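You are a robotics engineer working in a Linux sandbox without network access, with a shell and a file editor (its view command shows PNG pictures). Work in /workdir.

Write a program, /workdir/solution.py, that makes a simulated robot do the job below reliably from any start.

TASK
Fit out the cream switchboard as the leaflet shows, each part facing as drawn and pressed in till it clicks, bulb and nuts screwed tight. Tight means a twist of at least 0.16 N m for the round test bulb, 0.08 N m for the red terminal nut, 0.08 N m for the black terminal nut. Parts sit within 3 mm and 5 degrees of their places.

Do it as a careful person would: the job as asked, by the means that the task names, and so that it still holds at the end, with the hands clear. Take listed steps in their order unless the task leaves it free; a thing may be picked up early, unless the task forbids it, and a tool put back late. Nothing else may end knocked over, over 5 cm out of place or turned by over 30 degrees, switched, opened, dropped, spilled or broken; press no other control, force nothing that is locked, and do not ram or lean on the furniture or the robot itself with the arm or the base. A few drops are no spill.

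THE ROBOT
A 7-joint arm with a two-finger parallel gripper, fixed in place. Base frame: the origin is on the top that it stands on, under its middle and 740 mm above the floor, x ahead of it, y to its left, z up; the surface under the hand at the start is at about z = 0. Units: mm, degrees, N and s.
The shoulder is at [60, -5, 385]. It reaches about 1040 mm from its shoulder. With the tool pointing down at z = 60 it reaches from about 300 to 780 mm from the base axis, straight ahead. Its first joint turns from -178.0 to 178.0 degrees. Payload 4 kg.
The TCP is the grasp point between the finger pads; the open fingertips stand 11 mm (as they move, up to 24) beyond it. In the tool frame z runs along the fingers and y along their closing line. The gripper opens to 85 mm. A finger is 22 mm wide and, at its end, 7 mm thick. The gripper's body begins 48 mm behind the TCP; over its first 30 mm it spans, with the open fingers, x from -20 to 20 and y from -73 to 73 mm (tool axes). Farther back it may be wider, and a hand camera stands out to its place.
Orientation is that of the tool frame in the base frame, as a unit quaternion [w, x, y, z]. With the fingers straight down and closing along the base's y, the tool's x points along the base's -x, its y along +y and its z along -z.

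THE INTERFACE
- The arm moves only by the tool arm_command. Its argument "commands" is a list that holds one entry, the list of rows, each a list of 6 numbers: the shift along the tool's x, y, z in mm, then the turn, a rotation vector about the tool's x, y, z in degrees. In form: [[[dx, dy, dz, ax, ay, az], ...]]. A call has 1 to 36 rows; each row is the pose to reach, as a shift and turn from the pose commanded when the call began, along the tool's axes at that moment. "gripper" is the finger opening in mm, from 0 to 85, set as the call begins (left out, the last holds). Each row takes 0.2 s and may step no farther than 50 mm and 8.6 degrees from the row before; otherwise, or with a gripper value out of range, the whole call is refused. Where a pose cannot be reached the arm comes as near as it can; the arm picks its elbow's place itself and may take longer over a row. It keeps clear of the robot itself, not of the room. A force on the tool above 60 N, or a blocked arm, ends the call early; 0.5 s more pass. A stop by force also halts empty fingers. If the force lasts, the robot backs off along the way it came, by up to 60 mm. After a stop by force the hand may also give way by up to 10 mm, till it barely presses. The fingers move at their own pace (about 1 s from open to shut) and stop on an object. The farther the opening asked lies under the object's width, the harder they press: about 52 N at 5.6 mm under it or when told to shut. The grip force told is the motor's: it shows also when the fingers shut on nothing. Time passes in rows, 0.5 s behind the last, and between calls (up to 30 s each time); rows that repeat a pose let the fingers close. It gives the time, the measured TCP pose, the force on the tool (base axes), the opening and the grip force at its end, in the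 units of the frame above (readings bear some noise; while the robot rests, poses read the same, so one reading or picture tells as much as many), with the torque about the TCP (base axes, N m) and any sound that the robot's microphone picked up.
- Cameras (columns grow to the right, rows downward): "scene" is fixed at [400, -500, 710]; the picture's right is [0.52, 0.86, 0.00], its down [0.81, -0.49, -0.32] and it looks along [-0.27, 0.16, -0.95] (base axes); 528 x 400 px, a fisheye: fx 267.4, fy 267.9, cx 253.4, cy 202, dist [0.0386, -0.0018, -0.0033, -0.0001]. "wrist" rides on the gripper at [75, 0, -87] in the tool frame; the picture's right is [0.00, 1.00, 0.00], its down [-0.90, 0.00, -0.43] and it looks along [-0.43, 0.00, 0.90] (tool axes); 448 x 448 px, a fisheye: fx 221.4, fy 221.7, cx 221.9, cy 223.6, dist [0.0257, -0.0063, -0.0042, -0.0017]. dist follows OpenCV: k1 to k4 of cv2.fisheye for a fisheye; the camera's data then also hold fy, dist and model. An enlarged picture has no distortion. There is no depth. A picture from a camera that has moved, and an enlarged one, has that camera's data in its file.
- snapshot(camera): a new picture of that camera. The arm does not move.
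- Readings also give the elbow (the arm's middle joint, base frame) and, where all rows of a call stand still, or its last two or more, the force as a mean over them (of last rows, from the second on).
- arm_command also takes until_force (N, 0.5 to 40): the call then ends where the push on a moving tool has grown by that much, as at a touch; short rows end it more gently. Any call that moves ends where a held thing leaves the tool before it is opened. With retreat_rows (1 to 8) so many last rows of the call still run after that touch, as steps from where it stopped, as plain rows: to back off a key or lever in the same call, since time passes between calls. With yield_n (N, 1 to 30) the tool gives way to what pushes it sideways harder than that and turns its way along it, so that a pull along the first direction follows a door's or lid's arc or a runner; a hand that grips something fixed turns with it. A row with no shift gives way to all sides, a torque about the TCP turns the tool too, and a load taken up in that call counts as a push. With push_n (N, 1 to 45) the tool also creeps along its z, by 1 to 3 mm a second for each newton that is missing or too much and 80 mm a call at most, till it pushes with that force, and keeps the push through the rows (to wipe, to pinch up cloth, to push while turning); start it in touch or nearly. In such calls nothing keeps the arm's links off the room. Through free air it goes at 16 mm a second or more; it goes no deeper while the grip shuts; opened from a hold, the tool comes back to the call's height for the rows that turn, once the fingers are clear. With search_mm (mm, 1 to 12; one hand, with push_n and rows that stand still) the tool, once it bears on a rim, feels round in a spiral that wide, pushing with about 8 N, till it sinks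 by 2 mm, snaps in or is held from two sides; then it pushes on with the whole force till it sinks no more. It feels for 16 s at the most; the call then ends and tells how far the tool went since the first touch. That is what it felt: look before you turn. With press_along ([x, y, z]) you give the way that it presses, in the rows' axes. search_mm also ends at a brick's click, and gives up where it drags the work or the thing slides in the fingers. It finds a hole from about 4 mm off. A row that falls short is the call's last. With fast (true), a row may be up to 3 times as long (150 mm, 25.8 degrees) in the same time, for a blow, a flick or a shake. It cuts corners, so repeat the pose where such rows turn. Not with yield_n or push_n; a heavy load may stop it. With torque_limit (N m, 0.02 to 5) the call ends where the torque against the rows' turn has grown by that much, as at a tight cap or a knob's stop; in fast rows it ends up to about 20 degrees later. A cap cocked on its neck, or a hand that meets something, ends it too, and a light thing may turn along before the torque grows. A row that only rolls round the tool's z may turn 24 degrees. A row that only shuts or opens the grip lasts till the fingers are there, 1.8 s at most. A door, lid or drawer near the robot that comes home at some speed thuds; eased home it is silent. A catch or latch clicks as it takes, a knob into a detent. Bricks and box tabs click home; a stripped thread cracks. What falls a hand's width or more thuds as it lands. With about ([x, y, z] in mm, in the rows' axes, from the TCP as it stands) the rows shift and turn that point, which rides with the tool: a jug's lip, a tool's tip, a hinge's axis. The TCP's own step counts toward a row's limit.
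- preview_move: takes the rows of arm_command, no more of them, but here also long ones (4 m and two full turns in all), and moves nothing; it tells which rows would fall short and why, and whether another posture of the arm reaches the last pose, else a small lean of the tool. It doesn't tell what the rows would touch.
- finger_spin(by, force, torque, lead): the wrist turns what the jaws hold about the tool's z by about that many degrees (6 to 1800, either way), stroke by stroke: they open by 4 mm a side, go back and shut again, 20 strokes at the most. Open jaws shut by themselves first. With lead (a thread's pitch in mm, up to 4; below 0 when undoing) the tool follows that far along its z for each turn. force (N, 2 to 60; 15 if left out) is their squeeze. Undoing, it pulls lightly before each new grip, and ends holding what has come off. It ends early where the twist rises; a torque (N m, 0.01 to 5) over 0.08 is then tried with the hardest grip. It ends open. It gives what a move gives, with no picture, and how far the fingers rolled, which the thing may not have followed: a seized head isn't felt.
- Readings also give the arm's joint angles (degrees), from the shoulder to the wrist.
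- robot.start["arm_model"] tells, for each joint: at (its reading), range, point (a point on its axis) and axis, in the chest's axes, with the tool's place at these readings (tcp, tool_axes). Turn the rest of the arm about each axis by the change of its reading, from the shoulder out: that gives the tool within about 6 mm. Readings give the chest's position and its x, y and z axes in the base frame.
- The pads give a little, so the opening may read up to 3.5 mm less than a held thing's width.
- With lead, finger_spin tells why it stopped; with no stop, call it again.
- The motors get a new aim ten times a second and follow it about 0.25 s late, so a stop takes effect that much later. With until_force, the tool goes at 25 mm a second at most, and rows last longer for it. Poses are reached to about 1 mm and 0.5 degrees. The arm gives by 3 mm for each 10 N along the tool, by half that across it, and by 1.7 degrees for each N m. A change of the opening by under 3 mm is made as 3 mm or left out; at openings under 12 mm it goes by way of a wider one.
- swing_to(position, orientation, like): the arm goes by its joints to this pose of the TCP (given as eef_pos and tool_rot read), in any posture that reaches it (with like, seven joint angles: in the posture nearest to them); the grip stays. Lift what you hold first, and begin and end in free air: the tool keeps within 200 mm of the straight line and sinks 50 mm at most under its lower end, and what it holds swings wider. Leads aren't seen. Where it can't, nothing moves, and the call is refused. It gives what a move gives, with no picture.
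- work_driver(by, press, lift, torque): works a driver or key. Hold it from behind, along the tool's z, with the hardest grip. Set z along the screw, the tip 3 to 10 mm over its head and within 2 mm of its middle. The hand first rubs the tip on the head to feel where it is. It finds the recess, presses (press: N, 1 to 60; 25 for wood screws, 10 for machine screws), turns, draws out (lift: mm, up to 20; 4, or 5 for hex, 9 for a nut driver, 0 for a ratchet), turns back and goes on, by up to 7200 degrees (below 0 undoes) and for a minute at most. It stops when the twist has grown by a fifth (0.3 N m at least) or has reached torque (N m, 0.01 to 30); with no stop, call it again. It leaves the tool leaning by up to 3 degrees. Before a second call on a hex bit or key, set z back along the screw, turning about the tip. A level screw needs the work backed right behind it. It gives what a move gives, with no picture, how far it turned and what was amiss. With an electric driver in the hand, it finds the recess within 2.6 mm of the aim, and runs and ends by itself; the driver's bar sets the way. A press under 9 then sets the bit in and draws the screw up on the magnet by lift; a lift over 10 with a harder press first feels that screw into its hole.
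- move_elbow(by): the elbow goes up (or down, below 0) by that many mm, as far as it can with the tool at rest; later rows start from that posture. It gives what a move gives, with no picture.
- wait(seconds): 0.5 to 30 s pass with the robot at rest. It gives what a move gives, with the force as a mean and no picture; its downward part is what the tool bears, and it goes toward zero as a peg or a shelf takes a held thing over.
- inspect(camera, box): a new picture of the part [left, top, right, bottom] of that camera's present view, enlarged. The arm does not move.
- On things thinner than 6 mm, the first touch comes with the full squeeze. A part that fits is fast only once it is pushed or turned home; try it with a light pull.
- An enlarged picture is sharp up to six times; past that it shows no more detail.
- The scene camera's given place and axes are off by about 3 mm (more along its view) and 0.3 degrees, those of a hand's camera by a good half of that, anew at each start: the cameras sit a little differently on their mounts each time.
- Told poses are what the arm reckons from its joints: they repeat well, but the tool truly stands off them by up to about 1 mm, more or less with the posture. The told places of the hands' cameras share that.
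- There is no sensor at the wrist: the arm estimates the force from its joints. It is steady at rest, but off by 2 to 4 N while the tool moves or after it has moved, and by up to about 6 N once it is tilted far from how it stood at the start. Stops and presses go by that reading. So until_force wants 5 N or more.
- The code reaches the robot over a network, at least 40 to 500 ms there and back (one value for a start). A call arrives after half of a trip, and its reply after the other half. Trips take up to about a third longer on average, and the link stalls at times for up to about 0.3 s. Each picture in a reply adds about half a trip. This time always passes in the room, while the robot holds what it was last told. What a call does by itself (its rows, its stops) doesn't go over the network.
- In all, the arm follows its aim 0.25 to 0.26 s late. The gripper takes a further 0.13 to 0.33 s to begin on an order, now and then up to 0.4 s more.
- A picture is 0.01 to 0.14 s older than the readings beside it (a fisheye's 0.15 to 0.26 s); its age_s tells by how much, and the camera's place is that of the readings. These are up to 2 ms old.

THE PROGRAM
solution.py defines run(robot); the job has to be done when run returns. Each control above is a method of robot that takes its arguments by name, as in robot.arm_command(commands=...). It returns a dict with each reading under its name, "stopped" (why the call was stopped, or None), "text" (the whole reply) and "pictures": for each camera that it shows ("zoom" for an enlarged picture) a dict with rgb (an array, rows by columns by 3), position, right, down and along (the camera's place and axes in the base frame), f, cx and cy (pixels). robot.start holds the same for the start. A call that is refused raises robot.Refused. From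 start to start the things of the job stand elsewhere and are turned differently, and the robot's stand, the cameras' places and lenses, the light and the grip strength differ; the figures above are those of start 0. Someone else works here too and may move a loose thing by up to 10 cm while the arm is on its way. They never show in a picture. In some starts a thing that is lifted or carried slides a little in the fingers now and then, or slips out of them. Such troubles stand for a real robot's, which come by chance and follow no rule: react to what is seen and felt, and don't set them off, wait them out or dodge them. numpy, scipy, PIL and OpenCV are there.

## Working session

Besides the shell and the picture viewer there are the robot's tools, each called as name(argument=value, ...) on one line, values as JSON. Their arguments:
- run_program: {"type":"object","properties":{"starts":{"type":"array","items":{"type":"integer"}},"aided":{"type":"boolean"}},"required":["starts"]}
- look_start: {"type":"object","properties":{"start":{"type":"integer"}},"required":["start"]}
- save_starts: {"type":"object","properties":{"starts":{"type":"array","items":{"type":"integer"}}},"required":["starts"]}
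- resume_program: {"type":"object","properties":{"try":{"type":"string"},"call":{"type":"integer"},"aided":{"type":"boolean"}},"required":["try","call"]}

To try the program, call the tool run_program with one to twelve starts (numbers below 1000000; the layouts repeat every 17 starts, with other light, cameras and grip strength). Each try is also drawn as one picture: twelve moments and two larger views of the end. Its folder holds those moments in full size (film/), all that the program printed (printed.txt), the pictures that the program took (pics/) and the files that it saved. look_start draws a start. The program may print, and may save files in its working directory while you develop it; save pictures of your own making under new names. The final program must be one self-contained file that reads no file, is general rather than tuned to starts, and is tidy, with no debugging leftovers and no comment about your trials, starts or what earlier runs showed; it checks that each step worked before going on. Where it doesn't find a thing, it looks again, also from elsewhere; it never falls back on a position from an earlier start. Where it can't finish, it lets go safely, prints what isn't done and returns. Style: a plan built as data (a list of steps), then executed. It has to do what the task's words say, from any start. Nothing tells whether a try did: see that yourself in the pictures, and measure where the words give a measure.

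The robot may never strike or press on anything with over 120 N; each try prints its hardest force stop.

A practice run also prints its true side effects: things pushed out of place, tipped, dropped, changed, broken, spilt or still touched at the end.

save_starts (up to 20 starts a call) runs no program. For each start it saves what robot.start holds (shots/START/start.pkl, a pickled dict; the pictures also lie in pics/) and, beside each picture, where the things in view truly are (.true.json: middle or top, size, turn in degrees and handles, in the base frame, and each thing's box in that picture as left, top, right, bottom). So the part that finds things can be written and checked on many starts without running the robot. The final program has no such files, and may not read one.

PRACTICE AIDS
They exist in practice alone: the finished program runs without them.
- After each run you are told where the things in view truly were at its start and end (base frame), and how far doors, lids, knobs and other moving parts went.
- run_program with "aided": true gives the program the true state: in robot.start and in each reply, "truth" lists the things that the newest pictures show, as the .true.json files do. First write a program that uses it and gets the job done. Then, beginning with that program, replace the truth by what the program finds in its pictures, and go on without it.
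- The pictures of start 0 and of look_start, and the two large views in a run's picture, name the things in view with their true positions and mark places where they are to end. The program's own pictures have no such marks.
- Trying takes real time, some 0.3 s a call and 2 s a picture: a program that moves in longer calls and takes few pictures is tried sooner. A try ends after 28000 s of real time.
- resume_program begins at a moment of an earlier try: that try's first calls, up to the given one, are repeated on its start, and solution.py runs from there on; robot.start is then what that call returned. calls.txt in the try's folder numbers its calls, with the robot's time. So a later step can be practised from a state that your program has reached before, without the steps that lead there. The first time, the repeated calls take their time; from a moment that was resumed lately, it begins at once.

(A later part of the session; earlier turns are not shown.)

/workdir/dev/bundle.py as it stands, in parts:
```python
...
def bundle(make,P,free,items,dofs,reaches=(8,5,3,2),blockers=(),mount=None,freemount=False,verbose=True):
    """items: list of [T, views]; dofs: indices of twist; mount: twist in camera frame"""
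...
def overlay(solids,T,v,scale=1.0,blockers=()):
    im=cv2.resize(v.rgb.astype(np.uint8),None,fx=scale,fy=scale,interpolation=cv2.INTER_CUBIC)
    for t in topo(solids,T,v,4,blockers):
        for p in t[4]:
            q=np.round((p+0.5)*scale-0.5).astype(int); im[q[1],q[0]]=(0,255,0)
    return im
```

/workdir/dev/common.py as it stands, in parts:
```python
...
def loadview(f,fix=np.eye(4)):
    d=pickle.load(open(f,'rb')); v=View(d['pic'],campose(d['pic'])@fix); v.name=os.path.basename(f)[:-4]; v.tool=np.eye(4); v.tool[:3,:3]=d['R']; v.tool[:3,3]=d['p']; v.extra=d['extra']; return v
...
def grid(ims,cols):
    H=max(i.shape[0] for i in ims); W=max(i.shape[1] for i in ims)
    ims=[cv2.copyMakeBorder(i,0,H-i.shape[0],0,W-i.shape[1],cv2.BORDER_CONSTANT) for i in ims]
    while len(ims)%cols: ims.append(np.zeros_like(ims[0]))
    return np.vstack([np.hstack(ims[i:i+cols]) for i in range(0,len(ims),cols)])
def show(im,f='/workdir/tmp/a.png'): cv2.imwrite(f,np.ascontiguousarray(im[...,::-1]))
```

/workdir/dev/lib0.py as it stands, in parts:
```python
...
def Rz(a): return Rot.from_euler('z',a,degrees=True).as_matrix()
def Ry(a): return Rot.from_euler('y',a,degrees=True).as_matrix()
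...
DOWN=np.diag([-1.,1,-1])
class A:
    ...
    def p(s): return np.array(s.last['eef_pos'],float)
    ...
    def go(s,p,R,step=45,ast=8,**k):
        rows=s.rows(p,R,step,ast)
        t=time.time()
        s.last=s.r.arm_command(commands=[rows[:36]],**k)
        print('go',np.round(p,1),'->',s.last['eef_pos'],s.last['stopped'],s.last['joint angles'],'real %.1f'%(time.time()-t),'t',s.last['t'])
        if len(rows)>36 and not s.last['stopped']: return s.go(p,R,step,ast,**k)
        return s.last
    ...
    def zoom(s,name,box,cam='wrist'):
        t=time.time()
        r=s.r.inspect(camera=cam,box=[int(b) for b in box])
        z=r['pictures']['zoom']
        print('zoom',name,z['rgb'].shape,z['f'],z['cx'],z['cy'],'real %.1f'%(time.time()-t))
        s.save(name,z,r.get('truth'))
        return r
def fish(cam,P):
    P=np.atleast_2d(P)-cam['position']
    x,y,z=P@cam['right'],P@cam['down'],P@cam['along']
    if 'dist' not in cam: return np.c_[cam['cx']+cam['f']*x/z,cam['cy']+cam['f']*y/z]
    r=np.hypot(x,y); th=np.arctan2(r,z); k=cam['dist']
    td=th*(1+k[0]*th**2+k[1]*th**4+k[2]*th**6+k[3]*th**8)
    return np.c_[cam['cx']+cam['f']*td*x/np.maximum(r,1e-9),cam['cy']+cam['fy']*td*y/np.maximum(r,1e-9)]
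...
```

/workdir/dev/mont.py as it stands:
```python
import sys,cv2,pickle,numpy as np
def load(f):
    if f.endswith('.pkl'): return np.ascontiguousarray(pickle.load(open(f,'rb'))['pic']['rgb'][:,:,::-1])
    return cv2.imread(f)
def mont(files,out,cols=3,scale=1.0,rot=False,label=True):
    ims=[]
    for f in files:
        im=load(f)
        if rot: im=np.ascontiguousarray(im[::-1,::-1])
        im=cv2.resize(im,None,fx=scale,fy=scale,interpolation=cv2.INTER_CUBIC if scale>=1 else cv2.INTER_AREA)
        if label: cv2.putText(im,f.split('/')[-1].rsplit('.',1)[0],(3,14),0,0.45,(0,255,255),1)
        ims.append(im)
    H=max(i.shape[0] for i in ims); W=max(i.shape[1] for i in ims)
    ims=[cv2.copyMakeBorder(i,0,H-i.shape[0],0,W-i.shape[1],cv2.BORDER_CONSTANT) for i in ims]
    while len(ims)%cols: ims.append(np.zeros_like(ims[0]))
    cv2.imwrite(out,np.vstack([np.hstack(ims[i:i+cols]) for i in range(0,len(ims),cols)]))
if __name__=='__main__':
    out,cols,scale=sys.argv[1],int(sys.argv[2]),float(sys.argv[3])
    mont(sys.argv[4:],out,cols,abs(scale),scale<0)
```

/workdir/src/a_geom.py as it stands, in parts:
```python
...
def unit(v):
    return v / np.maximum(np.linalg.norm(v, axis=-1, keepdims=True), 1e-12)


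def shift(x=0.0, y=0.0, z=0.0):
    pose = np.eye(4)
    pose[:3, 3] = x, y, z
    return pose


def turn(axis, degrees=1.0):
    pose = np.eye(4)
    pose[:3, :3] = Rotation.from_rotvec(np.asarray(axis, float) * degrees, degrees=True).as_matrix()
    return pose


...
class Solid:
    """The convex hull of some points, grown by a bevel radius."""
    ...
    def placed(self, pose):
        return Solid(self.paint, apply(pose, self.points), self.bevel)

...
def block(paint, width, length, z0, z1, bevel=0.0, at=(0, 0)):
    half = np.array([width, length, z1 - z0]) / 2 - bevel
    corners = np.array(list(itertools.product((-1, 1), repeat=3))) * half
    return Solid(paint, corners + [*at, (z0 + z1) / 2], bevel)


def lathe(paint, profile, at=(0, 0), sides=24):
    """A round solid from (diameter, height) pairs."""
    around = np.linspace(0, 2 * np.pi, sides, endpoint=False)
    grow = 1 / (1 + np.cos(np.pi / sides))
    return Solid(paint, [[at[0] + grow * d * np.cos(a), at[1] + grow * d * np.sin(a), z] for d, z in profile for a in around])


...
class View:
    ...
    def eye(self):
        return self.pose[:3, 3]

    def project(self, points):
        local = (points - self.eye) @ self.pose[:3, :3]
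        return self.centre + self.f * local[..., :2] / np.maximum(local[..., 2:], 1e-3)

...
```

View /workdir/tmp/a.png

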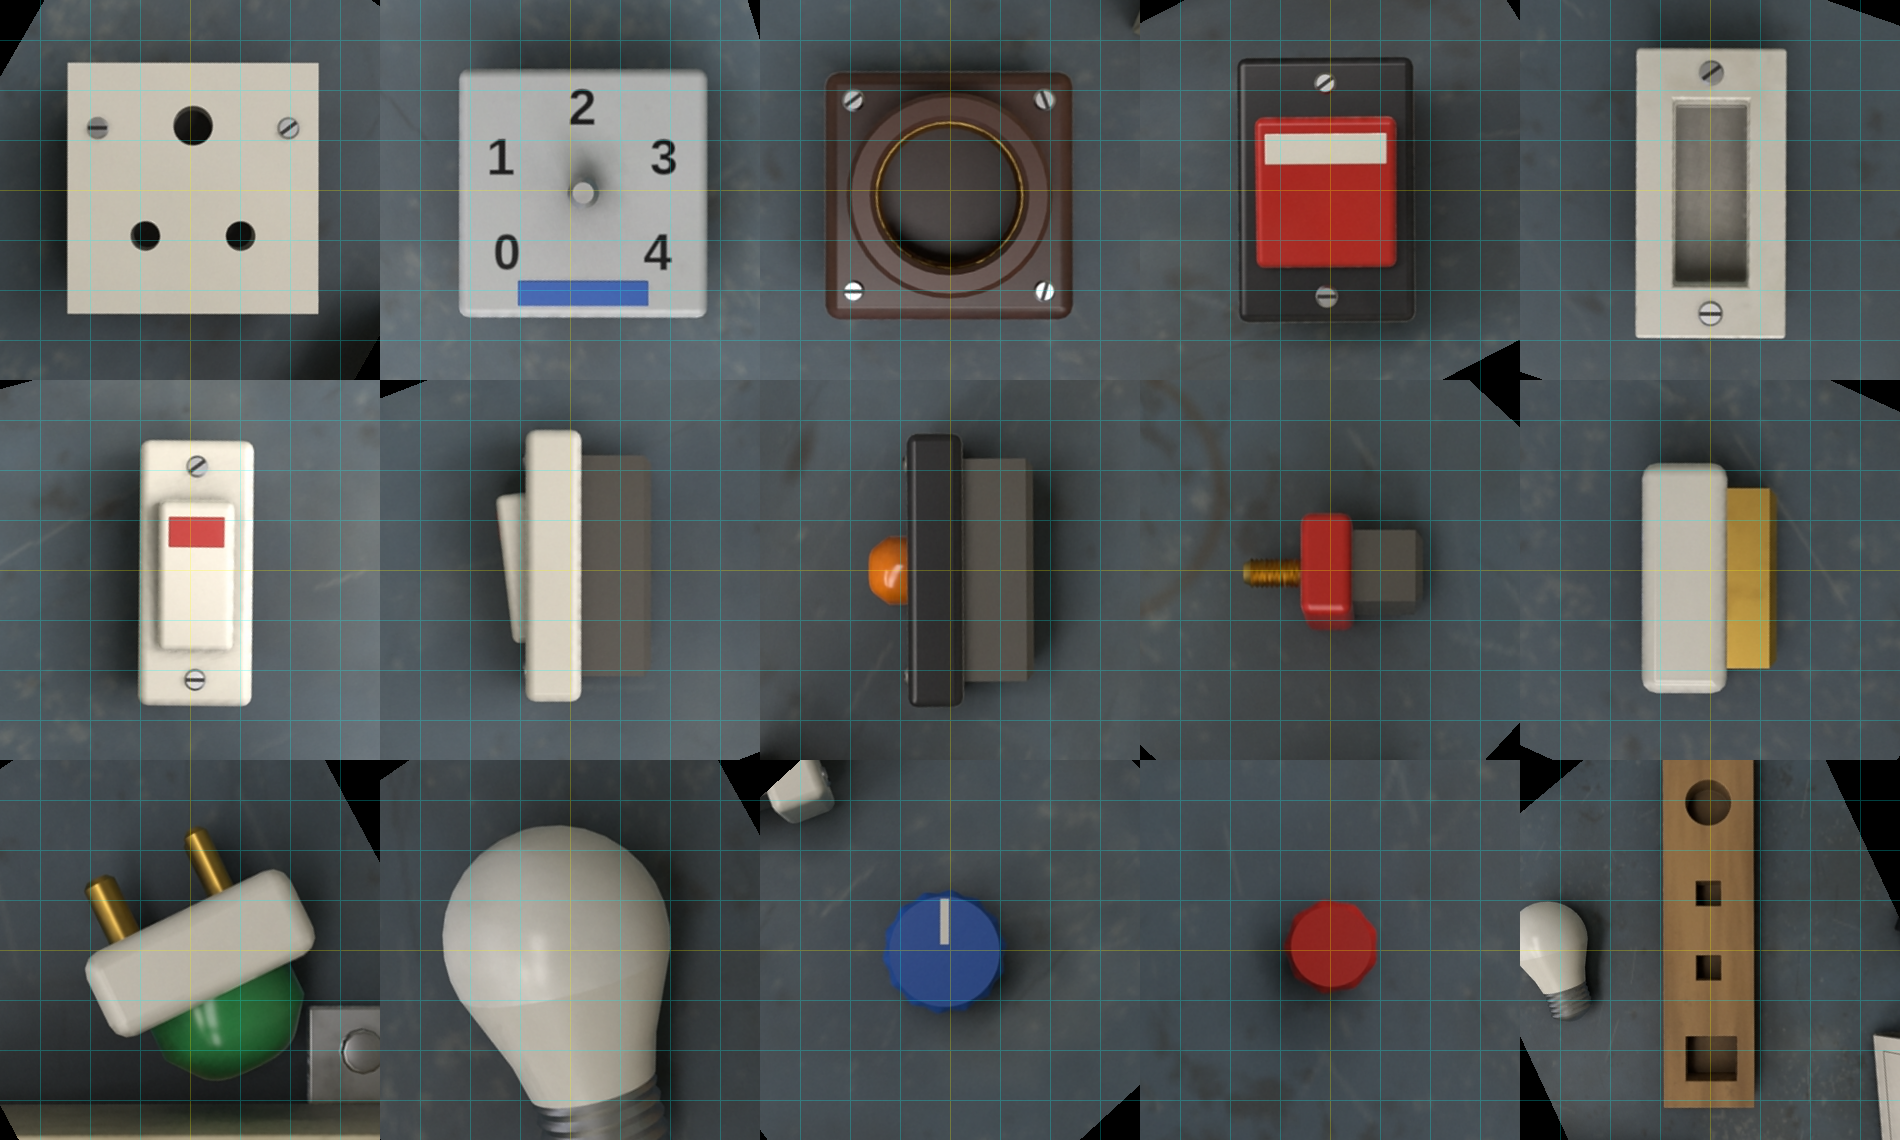

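```bash
cd /workdir/dev && cat > fitparts.py <<'EOF'
from bundle import *
import bundle as B
_,m0,TB=pickle.load(open('board0.pkl','rb'))
def peg(paint,w,l,d,c=1.2,ch=2):
    return Solid(paint,[[sx*(w/2-k),sy*(l/2-k),z] for k,z in ((0,0),(0,-d+ch),(c,-d)) for sx in(-1,1) for sy in (-1,1)])
def screw(P,x,y,z): return lathe('steel',[(P.get('sd',4.4),z),(2.5,z+0.6)],(x,y),12)
def dome(paint,d,zc,h,z0,n=6,sides=24):
    a=np.linspace(np.arcsin(np.clip((z0-zc)/h,-1,1)),np.pi/2*0.98,n); return lathe(paint,list(zip(d*np.cos(a),zc+h*np.sin(a))),sides=sides)
M={}
M['socket']=(dict(W=50,H=16,bw=42,d=14,ey=12.5,ed=7.8,lx=9.5,ly=-9.5,ld=5.9,sx=19,sy=12),lambda P:[block('white',P['W'],P['W'],0,P['H']),peg('grey',P['bw'],P['bw'],P['d']),rod('hole',P['ed'],P['H'],P['H']+.02,(0,P['ey']))]+[rod('hole',P['ld'],P['H'],P['H']+.02,(s*P['lx'],P['ly'])) for s in(-1,1)]+[screw(P,s*P['sx'],P['sy'],P['H']) for s in(-1,1)])
M['reg']=(dict(W=50,H=11,b=2,bw=42,d=14,sw=26,sl=5,sy=-20,rd=5,rh=23),lambda P:[block('white',P['W'],P['W'],0,P['H'],P['b']),peg('grey',P['bw'],P['bw'],P['d']),block('blue',P['sw'],P['sl'],P['H'],P['H']+.2,at=(0,P['sy'])),rod('steel',P['rd'],P['H'],P['rh'])])
M['holder']=(dict(W=50,H=9,b=2,bw=42,d=14,od=39,td=35,th=29,ch=2,id=29,sx=19.5),lambda P:[block('brown',P['W'],P['W'],0,P['H'],P['b']),peg('grey',P['bw'],P['bw'],P['d']),lathe('brown2',[(P['od'],P['H']),(P['od'],P['th']-P['ch']),(P['td'],P['th'])]),rod('brass',P['id'],P['th'],P['th']+.02)]+[screw(P,s*P['sx'],t*P['sx'],P['H']) for s in(-1,1) for t in (-1,1)])
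def rocker(P,paint,mark):
    T=shift(0,0,P['rz'])@turn(X,P['ra'])
    return [block(paint,P['rw'],P['rl'],-6,0,P['rb']).placed(T),block(mark,P['mw'],P['ml'],0,0.1,at=(0,P['my'])).placed(T)]
def plate(P,paint,body='grey'): return [block(paint,P['W'],P['L'],0,P['H'],P['b']),peg(body,P['bw'],P['bl'],P['d'])]+[screw(P,0,s*P['sy'],P['H']) for s in(-1,1)]
M['main']=(dict(W=36,L=54,H=11,b=2,bw=30,bl=44,d=14,sy=22,rz=15,ra=7,rw=28,rl=30,rb=1.5,mw=24,ml=6,my=9),lambda P:plate(P,'black')+rocker(P,'red','white'))
M['piano']=(dict(W=23,L=54,H=11,b=2,bw=17,bl=44,d=14,sy=22,rz=15,ra=7,rw=15,rl=30,rb=1.5,mw=11,ml=6,my=9),lambda P:plate(P,'white')+rocker(P,'white','red'))
M['pilot']=(dict(W=23,L=54,H=11,b=2,bw=17,bl=44,d=14,sy=22,dd=13.5,dz=12,dh=7),lambda P:plate(P,'black')+[dome('orange',P['dd'],P['dz'],P['dh'],P['H'])])
M['fuse']=(dict(W=30,L=58,H=14,b=0.3,bw=24,bl=44,d=14,sy=24,cw=15,cl=37),lambda P:plate(P,'white')+[block('hole',P['cw'],P['cl'],P['H'],P['H']+.02)])
M['term']=(dict(W=20,H=10,b=2,bw=14,d=14,sd=5,sh=22,c=1.2,ch=2),lambda P:[block('red',P['W'],P['W'],0,P['H'],P['b']),peg('grey',P['bw'],P['bw'],P['d'],P['c'],P['ch']),rod('brass',P['sd'],P['H'],P['sh'])])
M['carrier']=(dict(W=20,L=46,H=17,b=2.5,bw=14,bl=36,d=10,mw=9,ml=22,c=1.2,ch=2),lambda P:[block('white',P['W'],P['L'],0,P['H'],P['b']),peg('brass',P['bw'],P['bl'],P['d'],P['c'],P['ch']),block('blue',P['mw'],P['ml'],P['H'],P['H']+.1)])
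M['lamp']=(dict(W=38,L=44,H=17,b=3,cy=0,dd=32,dz=18,dh=14,ed=7,el=13,ld=5,ll=13),lambda P:[block('white',P['W'],P['L'],0,P['H'],P['b'],at=(0,P['cy'])),dome('green',P['dd'],P['dz'],P['dh'],P['H']),lathe('brass',[(P['ed'],0),(P['ed'],1-P['el']),(P['ed']-2,-P['el'])],(0,12.5))]+[lathe('brass',[(P['ld'],0),(P['ld'],1-P['ll']),(P['ld']-2,-P['ll'])],(s*9.5,-9.5)) for s in(-1,1)])
M['bulb']=(dict(D=45,zc=28,nd=27,cd=26,cl=15,td=17,tl=19,c0=3),lambda P:[lathe('white',[(P['D']*np.cos(a),P['zc']+P['D']/2*np.sin(a)) for a in np.radians(np.linspace(-24,86,12))]+[(P['nd'],P['c0']+3)],sides=32),rod('white',P['nd'],0,P['c0']+3),lathe('steel',[(P['cd'],0),(P['cd'],-P['cl']),(P['td'],-P['tl'])])])
M['knob']=(dict(D=24,H=17,td=22,ch=1,mw=1.8,ml=9,my=6),lambda P:[lathe('blue',[(P['D'],0),(P['D'],P['H']-P['ch']),(P['td'],P['H'])]),block('white',P['mw'],P['ml'],P['H'],P['H']+.1,at=(0,P['my']))])
M['nut']=(dict(D=18,H=19,td=16,ch=1),lambda P:[lathe('red',[(P['D'],0),(P['D'],P['H']-P['ch']),(P['td'],P['H'])])])
M['rack']=(dict(W=54,L=220,H=25,y0=-81,s0=30,l0=27,y1=-26,y2=18,s1=15,y3=73,d3=27),lambda P:[block('wood',P['W'],P['L'],P['H']-.02,P['H']),block('hole',P['s0'],P['l0'],P['H'],P['H']+.02,at=(0,P['y0'])),block('hole',P['s1'],P['s1'],P['H'],P['H']+.02,at=(0,P['y1'])),block('hole',P['s1'],P['s1'],P['H'],P['H']+.02,at=(0,P['y2'])),rod('hole',P['d3'],P['H'],P['H']+.02,(0,P['y3']))])
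def up(x,y,a,z=14): return shift(x,y,z)@turn(Z,a)
def ly(x,y,a,z,mid,s=-1): return shift(x,y,z)@turn(Z,a)@turn(Y,90*s)@shift(0,0,-mid)
I=dict(socket=[(up(418,-5,-150),'white_socket'),(up(316,-193,-28),'black_socket')],reg=[(up(391,-324,-37),'fan_reg')],holder=[(up(127,333,-67),'bulb_holder')],main=[(up(433,176,74),'main_sw')],fuse=[(up(276,591,-38),'fuse_base')],
 piano=[(up(170,-121,-123),'piano_switch11|p11_'),(ly(348,-103,-119,11.5,1.5),'piano_switch9|p09_'),(ly(252,-111,29,11.5,1.5),'piano_switch10|p10_'),(ly(154,-218,95,11.5,1.5),'piano_switch12|p12_')],
 pilot=[(ly(440,248,22,11.5,2.5),'pilot')],term=[(ly(421,619,-23,10,4),'red_terminal(0|.pkl)'),(ly(517,466,70,10,4),'black_terminal')],carrier=[(ly(201,428,-33,10,3.5),'carrier')],
 lamp=[(ly(232,344,116,19,8.5,1)@turn(Z,0),'green')],bulb=[(shift(290.3,457,22.5)@turn(Z,12)@turn(X,-80)@shift(0,0,-28),'bulb(_[LB]|.pkl)')],knob=[(up(414,-117,40,0),'knob')],nut=[(up(518,-183,0,0),'nut15|rnut'),(up(432,-191,0,0),'bnut')],rack=[(up(386,453,0,0),'rack')])
import re
F=glob.glob('../runs/007_start0/m_*.pkl')+glob.glob('../runs/00[45]_start0/p[0-9]*.pkl')
if __name__=='__main__':
  ims=[]
  for k in sys.argv[1:]:
    P,make=M[k]; items=[[T,[loadview(f) for f in sorted(F) if re.search(pat,f)]] for T,pat in I[k]]
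    print(k,[len(i[1]) for i in items])
    bundle(make,P,[],items,[0,1,5] if k not in('bulb','lamp','term') else range(6),reaches=(14,8,5),mount=m0,verbose=False)
    if k=='rack': P,_=bundle(make,P,list(P),items,[0,1,5],reaches=(12,8),mount=m0,verbose=False)
    for it in range(3):
      for T,vs in items:
        for v in vs:
            one=[[T.copy(),[v]]]; bundle(make,P,[],one,[0,1,2],reaches=(5,3),mount=m0,verbose=False); d=one[0][0][:3,3]-T[:3,3]; r=unit(T[:3,3]-v.eye); d-=r*(d@r)
            if np.linalg.norm(d)<2.5: v.told[:3,3]-=d
      P,_=bundle(make,P,list(P),items,list(range(6)) if k!='rack' else [0,1,5],reaches=((7,4),(4,),(2.5,))[it],mount=m0,verbose=it==2)
    for T,vs in items: print('  ',np.round(T[:3,3],1),np.round(T[2,:3],3))
    for T,vs in items[:2]:
        for v in vs[-(4//min(2,len(items))):]:
            c=v.project(T[:3,3]).astype(int).clip(150,298); ims.append(overlay(make(P),T,v)[c[1]-150:c[1]+150,c[0]-150:c[0]+150] if k!='rack' else cv2.resize(overlay(make(P),T,v),(300,300)))
  show(grid(ims,6))
EOF
export OMP_NUM_THREADS=1 OPENBLAS_NUM_THREADS=1; time python3 fitparts.py socket reg holder main fuse piano pilot 2>&1 | cut -c1-400
```

```text
socket [5, 5]
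{'W': 50.14, 'H': 16.0, 'bw': 42.05, 'd': 14.65, 'ey': 12.52, 'ed': 7.82, 'lx': 9.52, 'ly': -9.52, 'ld': 5.8, 'sx': 19.05, 'sy': 11.99} med [0.13 0.11 0.09 0.1  0.2  0.08 0.05 0.21 0.05 0.07]
   [417.7  -5.5  14. ] [-0.     0.004  1.   ]
   [ 316.5 -193.2   14. ] [ 0.003 -0.001  1.   ]
reg [5]
{'W': 50.05, 'H': 11.95, 'b': 1.86, 'bw': 42.21, 'd': 13.88, 'sw': 26.18, 'sl': 5.1, 'sy': -20.0, 'rd': 6.05, 'rh': 22.17} med [0.05 0.06 0.04 0.07 0.09]
   [ 392.6 -326.    13.5] [ 0.002 -0.003  1.   ]
holder [3]
{'W': 49.28, 'H': 8.57, 'b': 0.95, 'bw': 41.69, 'd': 15.48, 'od': 37.22, 'td': 33.97, 'th': 27.71, 'ch': -0.17, 'id': 28.53, 'sx': 19.39} med [0.25 0.25 0.15]
   [126.3 332.5  14.3] [0.005 0.016 1.   ]
main [8]
{'W': 34.68, 'L': 53.63, 'H': 10.46, 'b': 0.71, 'bw': 29.93, 'bl': 43.97, 'd': 14.74, 'sy': 21.97, 'rz': 15.51, 'ra': 2.4, 'rw': 28.31, 'rl': 30.73, 'rb': 2.32, 'mw': 24.06, 'ml': 5.97, 'my': 8.49} med [0.38 0.35 0.19 0.37 0.17 0.15 0.24 0.17]
   [432.7 175.8  14.1] [0.022 0.036 0.999]
fuse [4]
{'W': 29.98, 'L': 57.94, 'H': 13.36, 'b': 0.13, 'bw': 24.43, 'bl': 44.11, 'd': 14.12, 'sy': 24.41, 'cw': 15.21, 'cl': 37.33} med [0.16 0.1  0.14 0.28]
   [275.6 590.6  14.5] [0.002 0.    1.   ]
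piano [5, 5, 5, 4]
{'W': 23.07, 'L': 54.05, 'H': 11.03, 'b': 2.05, 'bw': 16.91, 'bl': 44.15, 'd': 13.95, 'sy': 21.57, 'rz': 15.58, 'ra': 6.91, 'rw': 14.59, 'rl': 28.26, 'rb': 1.15, 'mw': 10.89, 'ml': 6.0, 'my': 8.19} med [0.17 0.11 0.22 0.17 0.13 0.06 0.16 0.11 0.08 0.22 0.11 0.15 0.17 0.17
 0.07 0.18 0.13 0.23 0.19]
   [ 169.1 -121.8   14. ] [0.004 0.002 1.   ]
   [ 347.7 -105.3   11.5] [ 1.     0.003 -0.   ]
   [ 253.4 -111.1   11.4] [ 1.    -0.003 -0.002]
   [ 154.4 -217.1   11.5] [ 1.    -0.    -0.003]
pilot [8]
{'W': 22.69, 'L': 53.58, 'H': 10.69, 'b': 1.69, 'bw': 14.06, 'bl': 44.42, 'd': 14.22, 'sy': 21.35, 'dd': 14.38, 'dz': 12.62, 'dh': 6.84} med [0.18 0.26 0.12 0.2  0.22 0.1  0.4  0.16]
   [441.9 249.1  11.7] [ 1.    -0.001 -0.013]
real	0m17.112s
user	0m16.726s
sys	0m0.205s
```

View /workdir/tmp/a.png

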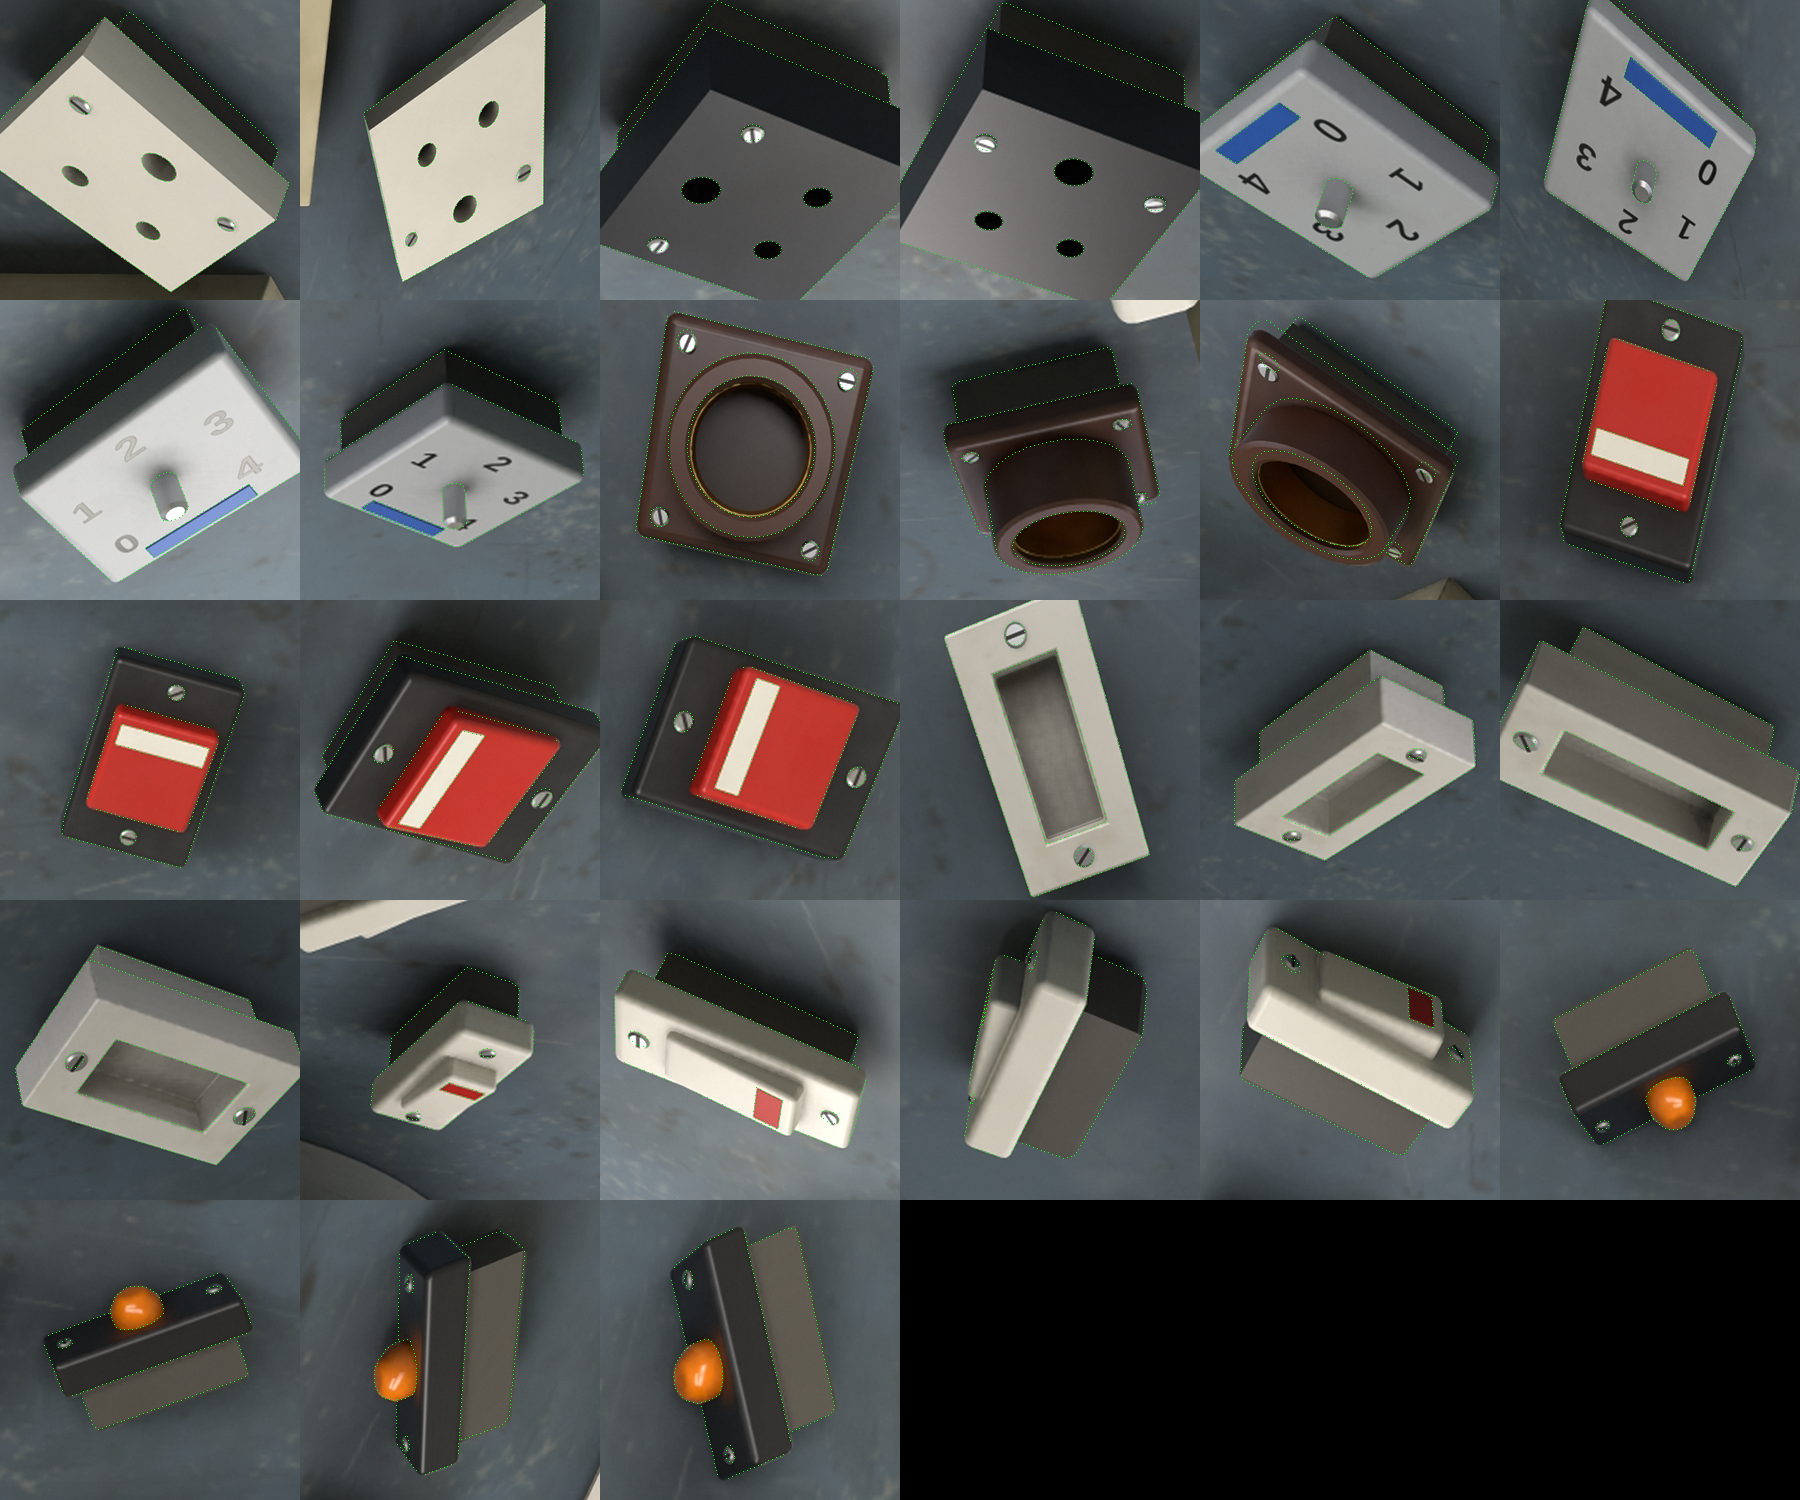

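```bash
cd /workdir/dev && export OMP_NUM_THREADS=1 OPENBLAS_NUM_THREADS=1; sed -i 's/ly(232,344,116,19,8.5,1)@turn(Z,0)/ly(234.5,343.5,116,19,8.5,-1)/' fitparts.py; time python3 fitparts.py term carrier lamp bulb knob nut rack 2>&1 | cut -c1-400; python3 -c "
import cv2; a=cv2.imread('../tmp/a.png'); cv2.imwrite('../tmp/a.png',cv2.resize(a,None,fx=0.8,fy=0.8,interpolation=cv2.INTER_AREA))"
```

```text
term [4, 3]
{'W': 19.78, 'H': 9.9, 'b': 1.81, 'bw': 14.05, 'd': 14.17, 'sd': 5.38, 'sh': 21.58, 'c': 1.49, 'ch': 1.64} med [0.09 0.16 0.16 0.09 0.1  0.15 0.16]
   [425.  617.9  10.3] [ 1.    -0.002 -0.002]
   [518.3 469.8  11. ] [ 1.     0.001 -0.001]
carrier [4]
{'W': 19.95, 'L': 46.13, 'H': 17.16, 'b': 2.97, 'bw': 14.43, 'bl': 36.08, 'd': 8.47, 'mw': 9.82, 'ml': 22.04, 'c': -0.0, 'ch': 1.17} med [0.07 0.2  0.12 0.11]
   [203.7 424.9  10. ] [1.    0.    0.004]
lamp [4]
{'W': 40.08, 'L': 44.0, 'H': 18.04, 'b': 4.07, 'cy': 0.09, 'dd': 32.71, 'dz': 20.54, 'dh': 11.15, 'ed': 7.03, 'el': 13.58, 'ld': 4.76, 'll': 13.83} med [0.16 0.08 0.27 0.11]
   [229.9 351.4  20.6] [1.    0.001 0.008]
bulb [4]
{'D': 44.94, 'zc': 30.46, 'nd': 26.58, 'cd': 25.66, 'cl': 12.4, 'td': 19.1, 'tl': 16.71, 'c0': 0.6} med [0.2  0.14 0.18 0.22]
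   [295.5 428.5  16.3] [-0.026 -0.977  0.211]
knob [5]
{'D': 24.52, 'H': 16.77, 'td': 21.87, 'ch': 1.85, 'mw': 1.73, 'ml': 9.15, 'my': 5.99} med [0.33 0.12 0.15 0.19 0.21]
   [ 4.136e+02 -1.178e+02  3.000e-01] [-0.003 -0.003  1.   ]
nut [5, 5]
{'D': 18.38, 'H': 18.54, 'td': 15.81, 'ch': 1.62} med [0.45 0.15 0.2  0.34 0.26 0.52 0.22 0.21 0.38 0.22]
   [ 5.175e+02 -1.837e+02  5.000e-01] [-0.01  -0.012  1.   ]
   [ 4.319e+02 -1.909e+02  3.000e-01] [0.013 0.01  1.   ]
rack [4]
{'W': 54.94, 'L': 229.45, 'H': 22.43, 'y0': -88.55, 's0': 27.83, 'l0': 32.59, 'y1': -35.33, 'y2': 9.67, 's1': 15.21, 'y3': 79.92, 'd3': 27.52} med [0.05 0.07 0.1  0.11]
   [384.9 459.9   0. ] [0. 0. 1.]
real	0m9.825s
user	0m9.645s
sys	0m0.103s
```

View /workdir/tmp/a.png

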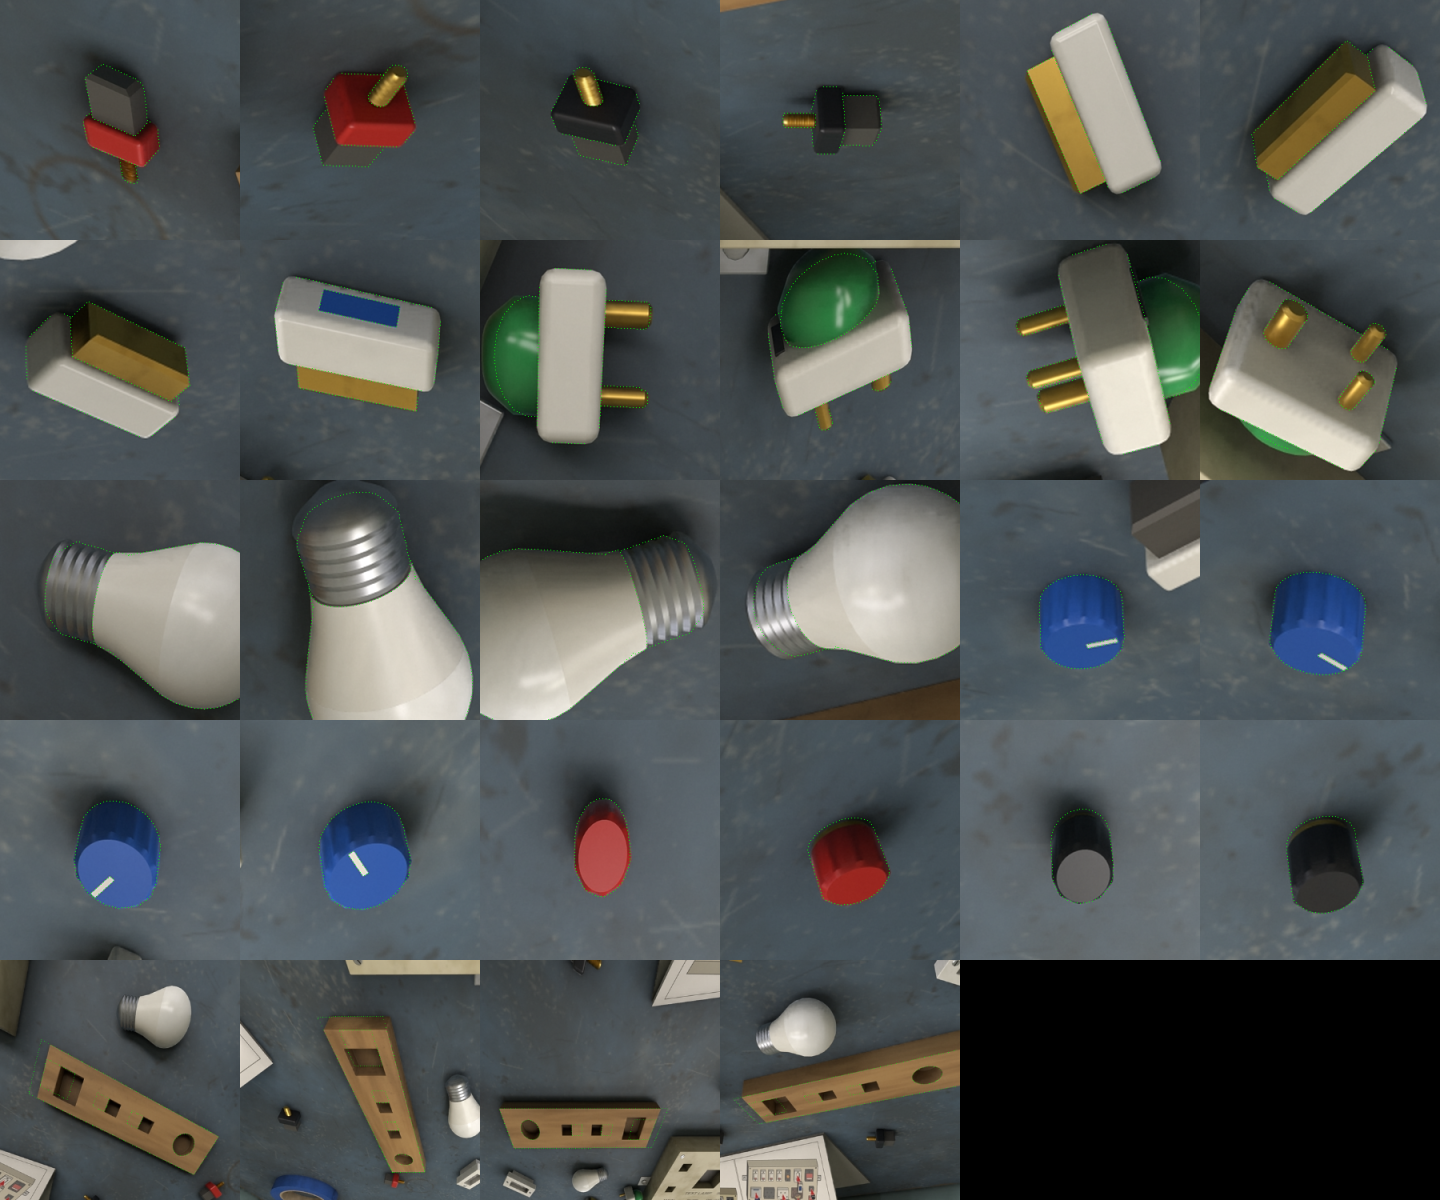

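```bash
cd /workdir
R=runs/007_start0; python3 dev/mont.py tmp/a.png 4 1.0 $R/f_B0_60.pkl $R/f_B0_90.pkl $R/f_R-90_40.pkl $R/f_B90_55.pkl $R/f_R0_45.pkl $R/g_85.pkl $R/g_40.pkl $R/g_0.pkl
```

```text
(no output)
```

View /workdir/tmp/a.png

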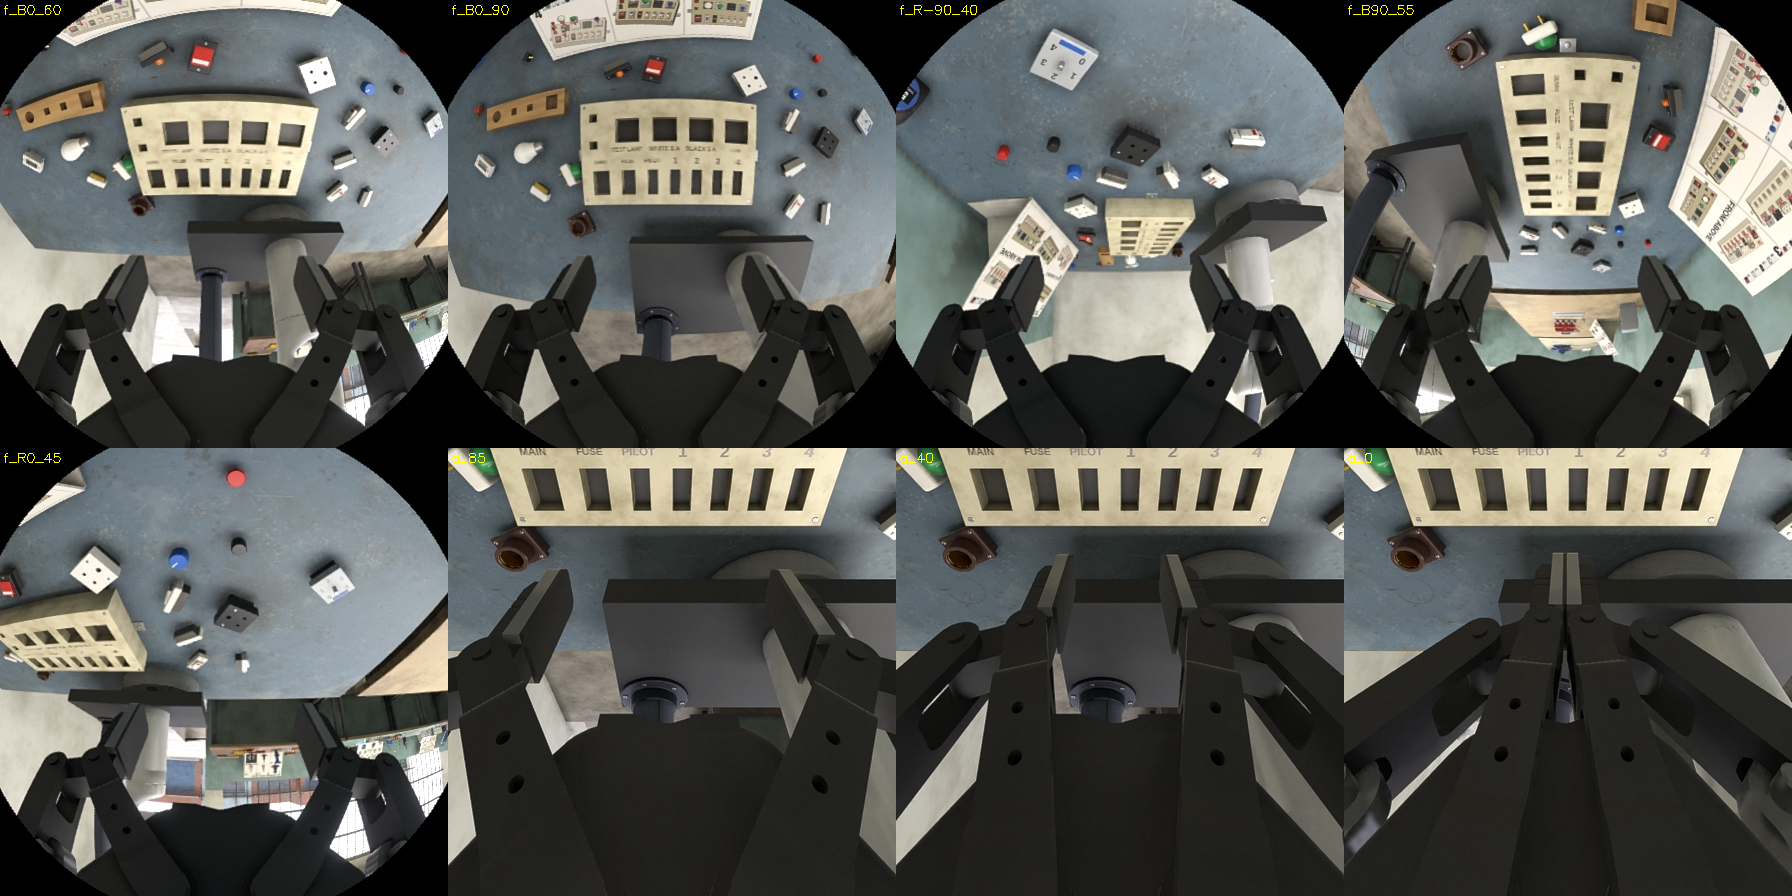

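```bash
cd /workdir/dev && cat > tri.py <<'EOF'
from common import *
from lib0 import fish,qR
def cam(f): return pickle.load(open(f,'rb'))['pic']
def ray(c,u,v):
    if 'dist' in c:
        K=np.array([[c['f'],0,c['cx']],[0,c['fy'],c['cy']],[0,0,1]]); d=cv2.fisheye.undistortPoints(np.array([[[u,v]]],float),K,c['dist'])[0,0]
    else: d=[(u-c['cx'])/c['f'],(v-c['cy'])/c['f']]
    return unit(d[0]*c['right']+d[1]*c['down']+c['along'])
def tri(L):
    A=np.zeros((3,3)); b=np.zeros(3)
    for c,u,v in L: d=ray(c,u,v); Q=np.eye(3)-np.outer(d,d); A+=Q; b+=Q@c['position']
    p=np.linalg.solve(A,b); return np.round(p),np.round([np.linalg.norm(fish(c,p)[0]-[u,v]) for c,u,v in L],1)
def atz(c,u,v,z): d=ray(c,u,v); return np.round(c['position']+d*(z-c['position'][2])/d[2])
if __name__=='__main__':
  R='../runs/007_start0/f_'; a,b,c,d=[cam(R+n+'.pkl') for n in ('B0_60','B0_90','R-90_40','B90_55')]; s=pickle.load(open('../shots/0/start.pkl','rb'))['pictures']; sc,w=s['scene'],s['wrist']
  print('FL top',tri([(a,187,232),(b,629-448,242),(d,1463-1344,147),(sc,1177/3,257/3)]))
  print('FL bot',tri([(a,188,222),(b,631-448,236),(d,1466-1344,134)]))
  print('FR top',tri([(a,343,231),(b,812-448,239),(c,1250-896,205),(sc,938/3,360/3)]))
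  print('BR top',atz(sc,820/3,238/3,100),atz(c,1323-896,207,100),'BL',atz(b,633-448,331,100),atz(d,1366-1344,156,100),'post',atz(b,659-448,321,105),atz(d,1386-1344,180,105))
  print('foot',atz(sc,858/3,300/3,0),atz(sc,900/3,350/3,0),atz(sc,990/3,376/3,0),atz(sc,1035/3,355/3,0))
  l1,l3=[cam('../runs/004_start0/%s.pkl'%n) for n in ('leafz','leafz3')]
  f=lambda c,x,y,x0:(c,447.5-(x-x0+.5)/1.4,447.5-(y-627+.5)/1.4)
  print('leaf BL',tri([f(l1,115,957,0),f(l3,1312,1049,1254),(w,946/3,482/3)]),'BR',tri([f(l1,436,931,0),f(l3,1713,1009,1254),(w,340/3,532/3),(sc,1238/3,692/3)]))
  print('leaf TL',tri([f(l1,89,716,0),f(l3,1326,755,1254)]),'TR',tri([f(l3,1693,754,1254),(sc,1516/3,770/3)]),'stand',atz(sc,1340/3,836/3,0))
  for k in (5,10,14,4,3):
    s=pickle.load(open(f'../shots/{k}/start.pkl','rb'))['pictures']['scene']
    if k==5: c5=s
    if k==10: c10=s
  print('post top',tri([(c5,433,42-24),(c10,991-976,80-24)]),'post knee',tri([(c5,420,75-24),(c10,978-976,112-24)]))
EOF
python3 tri.py
```

```text
FL top (array([121., 215., 102.]), array([1.7, 1.8, 2.4, 2. ]))
FL bot (array([122., 217.,  73.]), array([0.7, 0.9, 2. ]))
FR top (array([ 114., -131.,   88.]), array([1.5, 3.2, 8.6, 5.7]))
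BR top [ -83. -137.  100.] [  -8. -184.  100.] BL [-84. 226. 100.] [-78. 226. 100.] post [-47. 170. 105.] [-57. 170. 105.]
foot [-59. -94.   0.] [ 23. -95.   0.] [ 99. -26.   0.] [101.  40.   0.]
leaf BL (array([492., 394.,   5.]), array([0.5, 0.4, 0.4])) BR (array([521., -22.,  14.]), array([1.3, 0.8, 0.6, 0.1]))
leaf TL (array([627., 393., 270.]), array([0.2, 0.2])) TR (array([672., -11., 264.]), array([3.4, 2.4])) stand [715.   3.   0.]
post top (array([-15., 155., 835.]), array([1.2, 1.4])) post knee (array([  5.,  72., 727.]), array([0.4, 0.5]))
```

```bash
cd /workdir
cat > dev/e6.py <<'EOF'
import cv2
HOLES=[(x,-54,w,45.2) for x,w in zip((-122,-71,-27,13,51,89,127),(31.2,25.2)+(18.2,)*5)]+[(x,40,43.2,43.2) for x in (-72,-6,58,122)]+[(-135,y,15.2,15.2) for y in (16,66)]
def findboard(pic):
    g=np.arange(-360,361,4.); G=np.stack(np.meshgrid(g+290,g+50),-1); P=np.c_[G.reshape(-1,2),np.full(G.size//2,45.)]
    uv=fish(pic,P).astype(np.float32).reshape(G.shape); im=cv2.remap(pic['rgb'][...,0].astype(np.float32),uv[...,0],uv[...,1],cv2.INTER_LINEAR)
    t=np.arange(-200,201,4.); Tg=np.stack(np.meshgrid(t,t),-1); best=(-1,)
    for a in range(0,360,3):
        L=Tg@Rz(a)[:2,:2]; top=(np.abs(L)<[160,95]).all(-1); ring=(np.abs(L)<[175,110]).all(-1)
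        for x,y,w,l in HOLES: top&=~(np.abs(L-[x,y])<[w/2,l/2]).all(-1)
        r=cv2.matchTemplate(im,top.astype(np.float32),cv2.TM_CCOEFF_NORMED,mask=ring.astype(np.float32)); r[~np.isfinite(r)]=0
        i,j=np.unravel_index(r.argmax(),r.shape)
        if r[i,j]>best[0]: best=(r[i,j],a,G[i+50,j+50])
    return best
def station(xy,z=560):
    d=np.array(xy)-[60,0]; r=np.linalg.norm(d); az=np.degrees(np.arctan2(d[1],d[0])); c=np.r_[[60,0]+d/r*np.clip(r,300,560),z]
    R=Rz(az+180)@DOWN@Ry(10); return c-R@[75,0,-87],R
def tile(a,name,P,half,Rb):
    C=np.array([[i*half,j*half,0] for i in (-1,0,1) for j in (-1,0,1)])@Rb.T+P; uv=fish(a.cam(),C)
    a.zoom(name,np.clip(np.r_[uv.min(0),uv.max(0)],0,447))
def run(robot):
    global print
    pr=print; print=lambda *a,**k:None
    a=A(robot); a.init()
    a.go(a.p*[1,1,0]+[0,0,440],a.R)
    a.swing(*station([380,50])); a.last=robot.wait(seconds=0.5)
    r=a.zat('over',[290,50,45],280); sc,an,c=findboard(r['pictures']['zoom']); pr(round(sc,2),an,c)
    Rb=Rz(an); W=lambda x,y:np.r_[c,0]+Rb@[x,y,0]
    for i,(x,y) in enumerate([(-20,215),(-400,215),(-400,-165),(-20,-165),(360,215),(360,-165)]):
        if a.swing(*station(W(x,y)[:2])) is None: pr('no',i); continue
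        a.last=robot.wait(seconds=0.5)
        for j,(dx,dy) in enumerate([(-1,-1),(1,-1),(-1,1),(1,1)]): tile(a,'t%d_%d'%(i,j),W(x+95*dx,y+95*dy),130,Rb)
        if i==0: tile(a,'leaf',W(0,300)+[0,0,100],230,Rb)
    pickle.dump((an,c),open('board.pk','wb'))
EOF
cat dev/lib0.py dev/e6.py > solution.py; cd dev; python3 -c "
from lib0 import *
print(station) if 0 else None
R=Rz(180)@DOWN@Ry(10); print(R[:,2], R@[75,0,-87])"
```

```text
[ 1.73648178e-01 -2.12657685e-17 -9.84807753e-01] [ 5.87531900e+01 -7.19519061e-15  9.87018878e+01]
```

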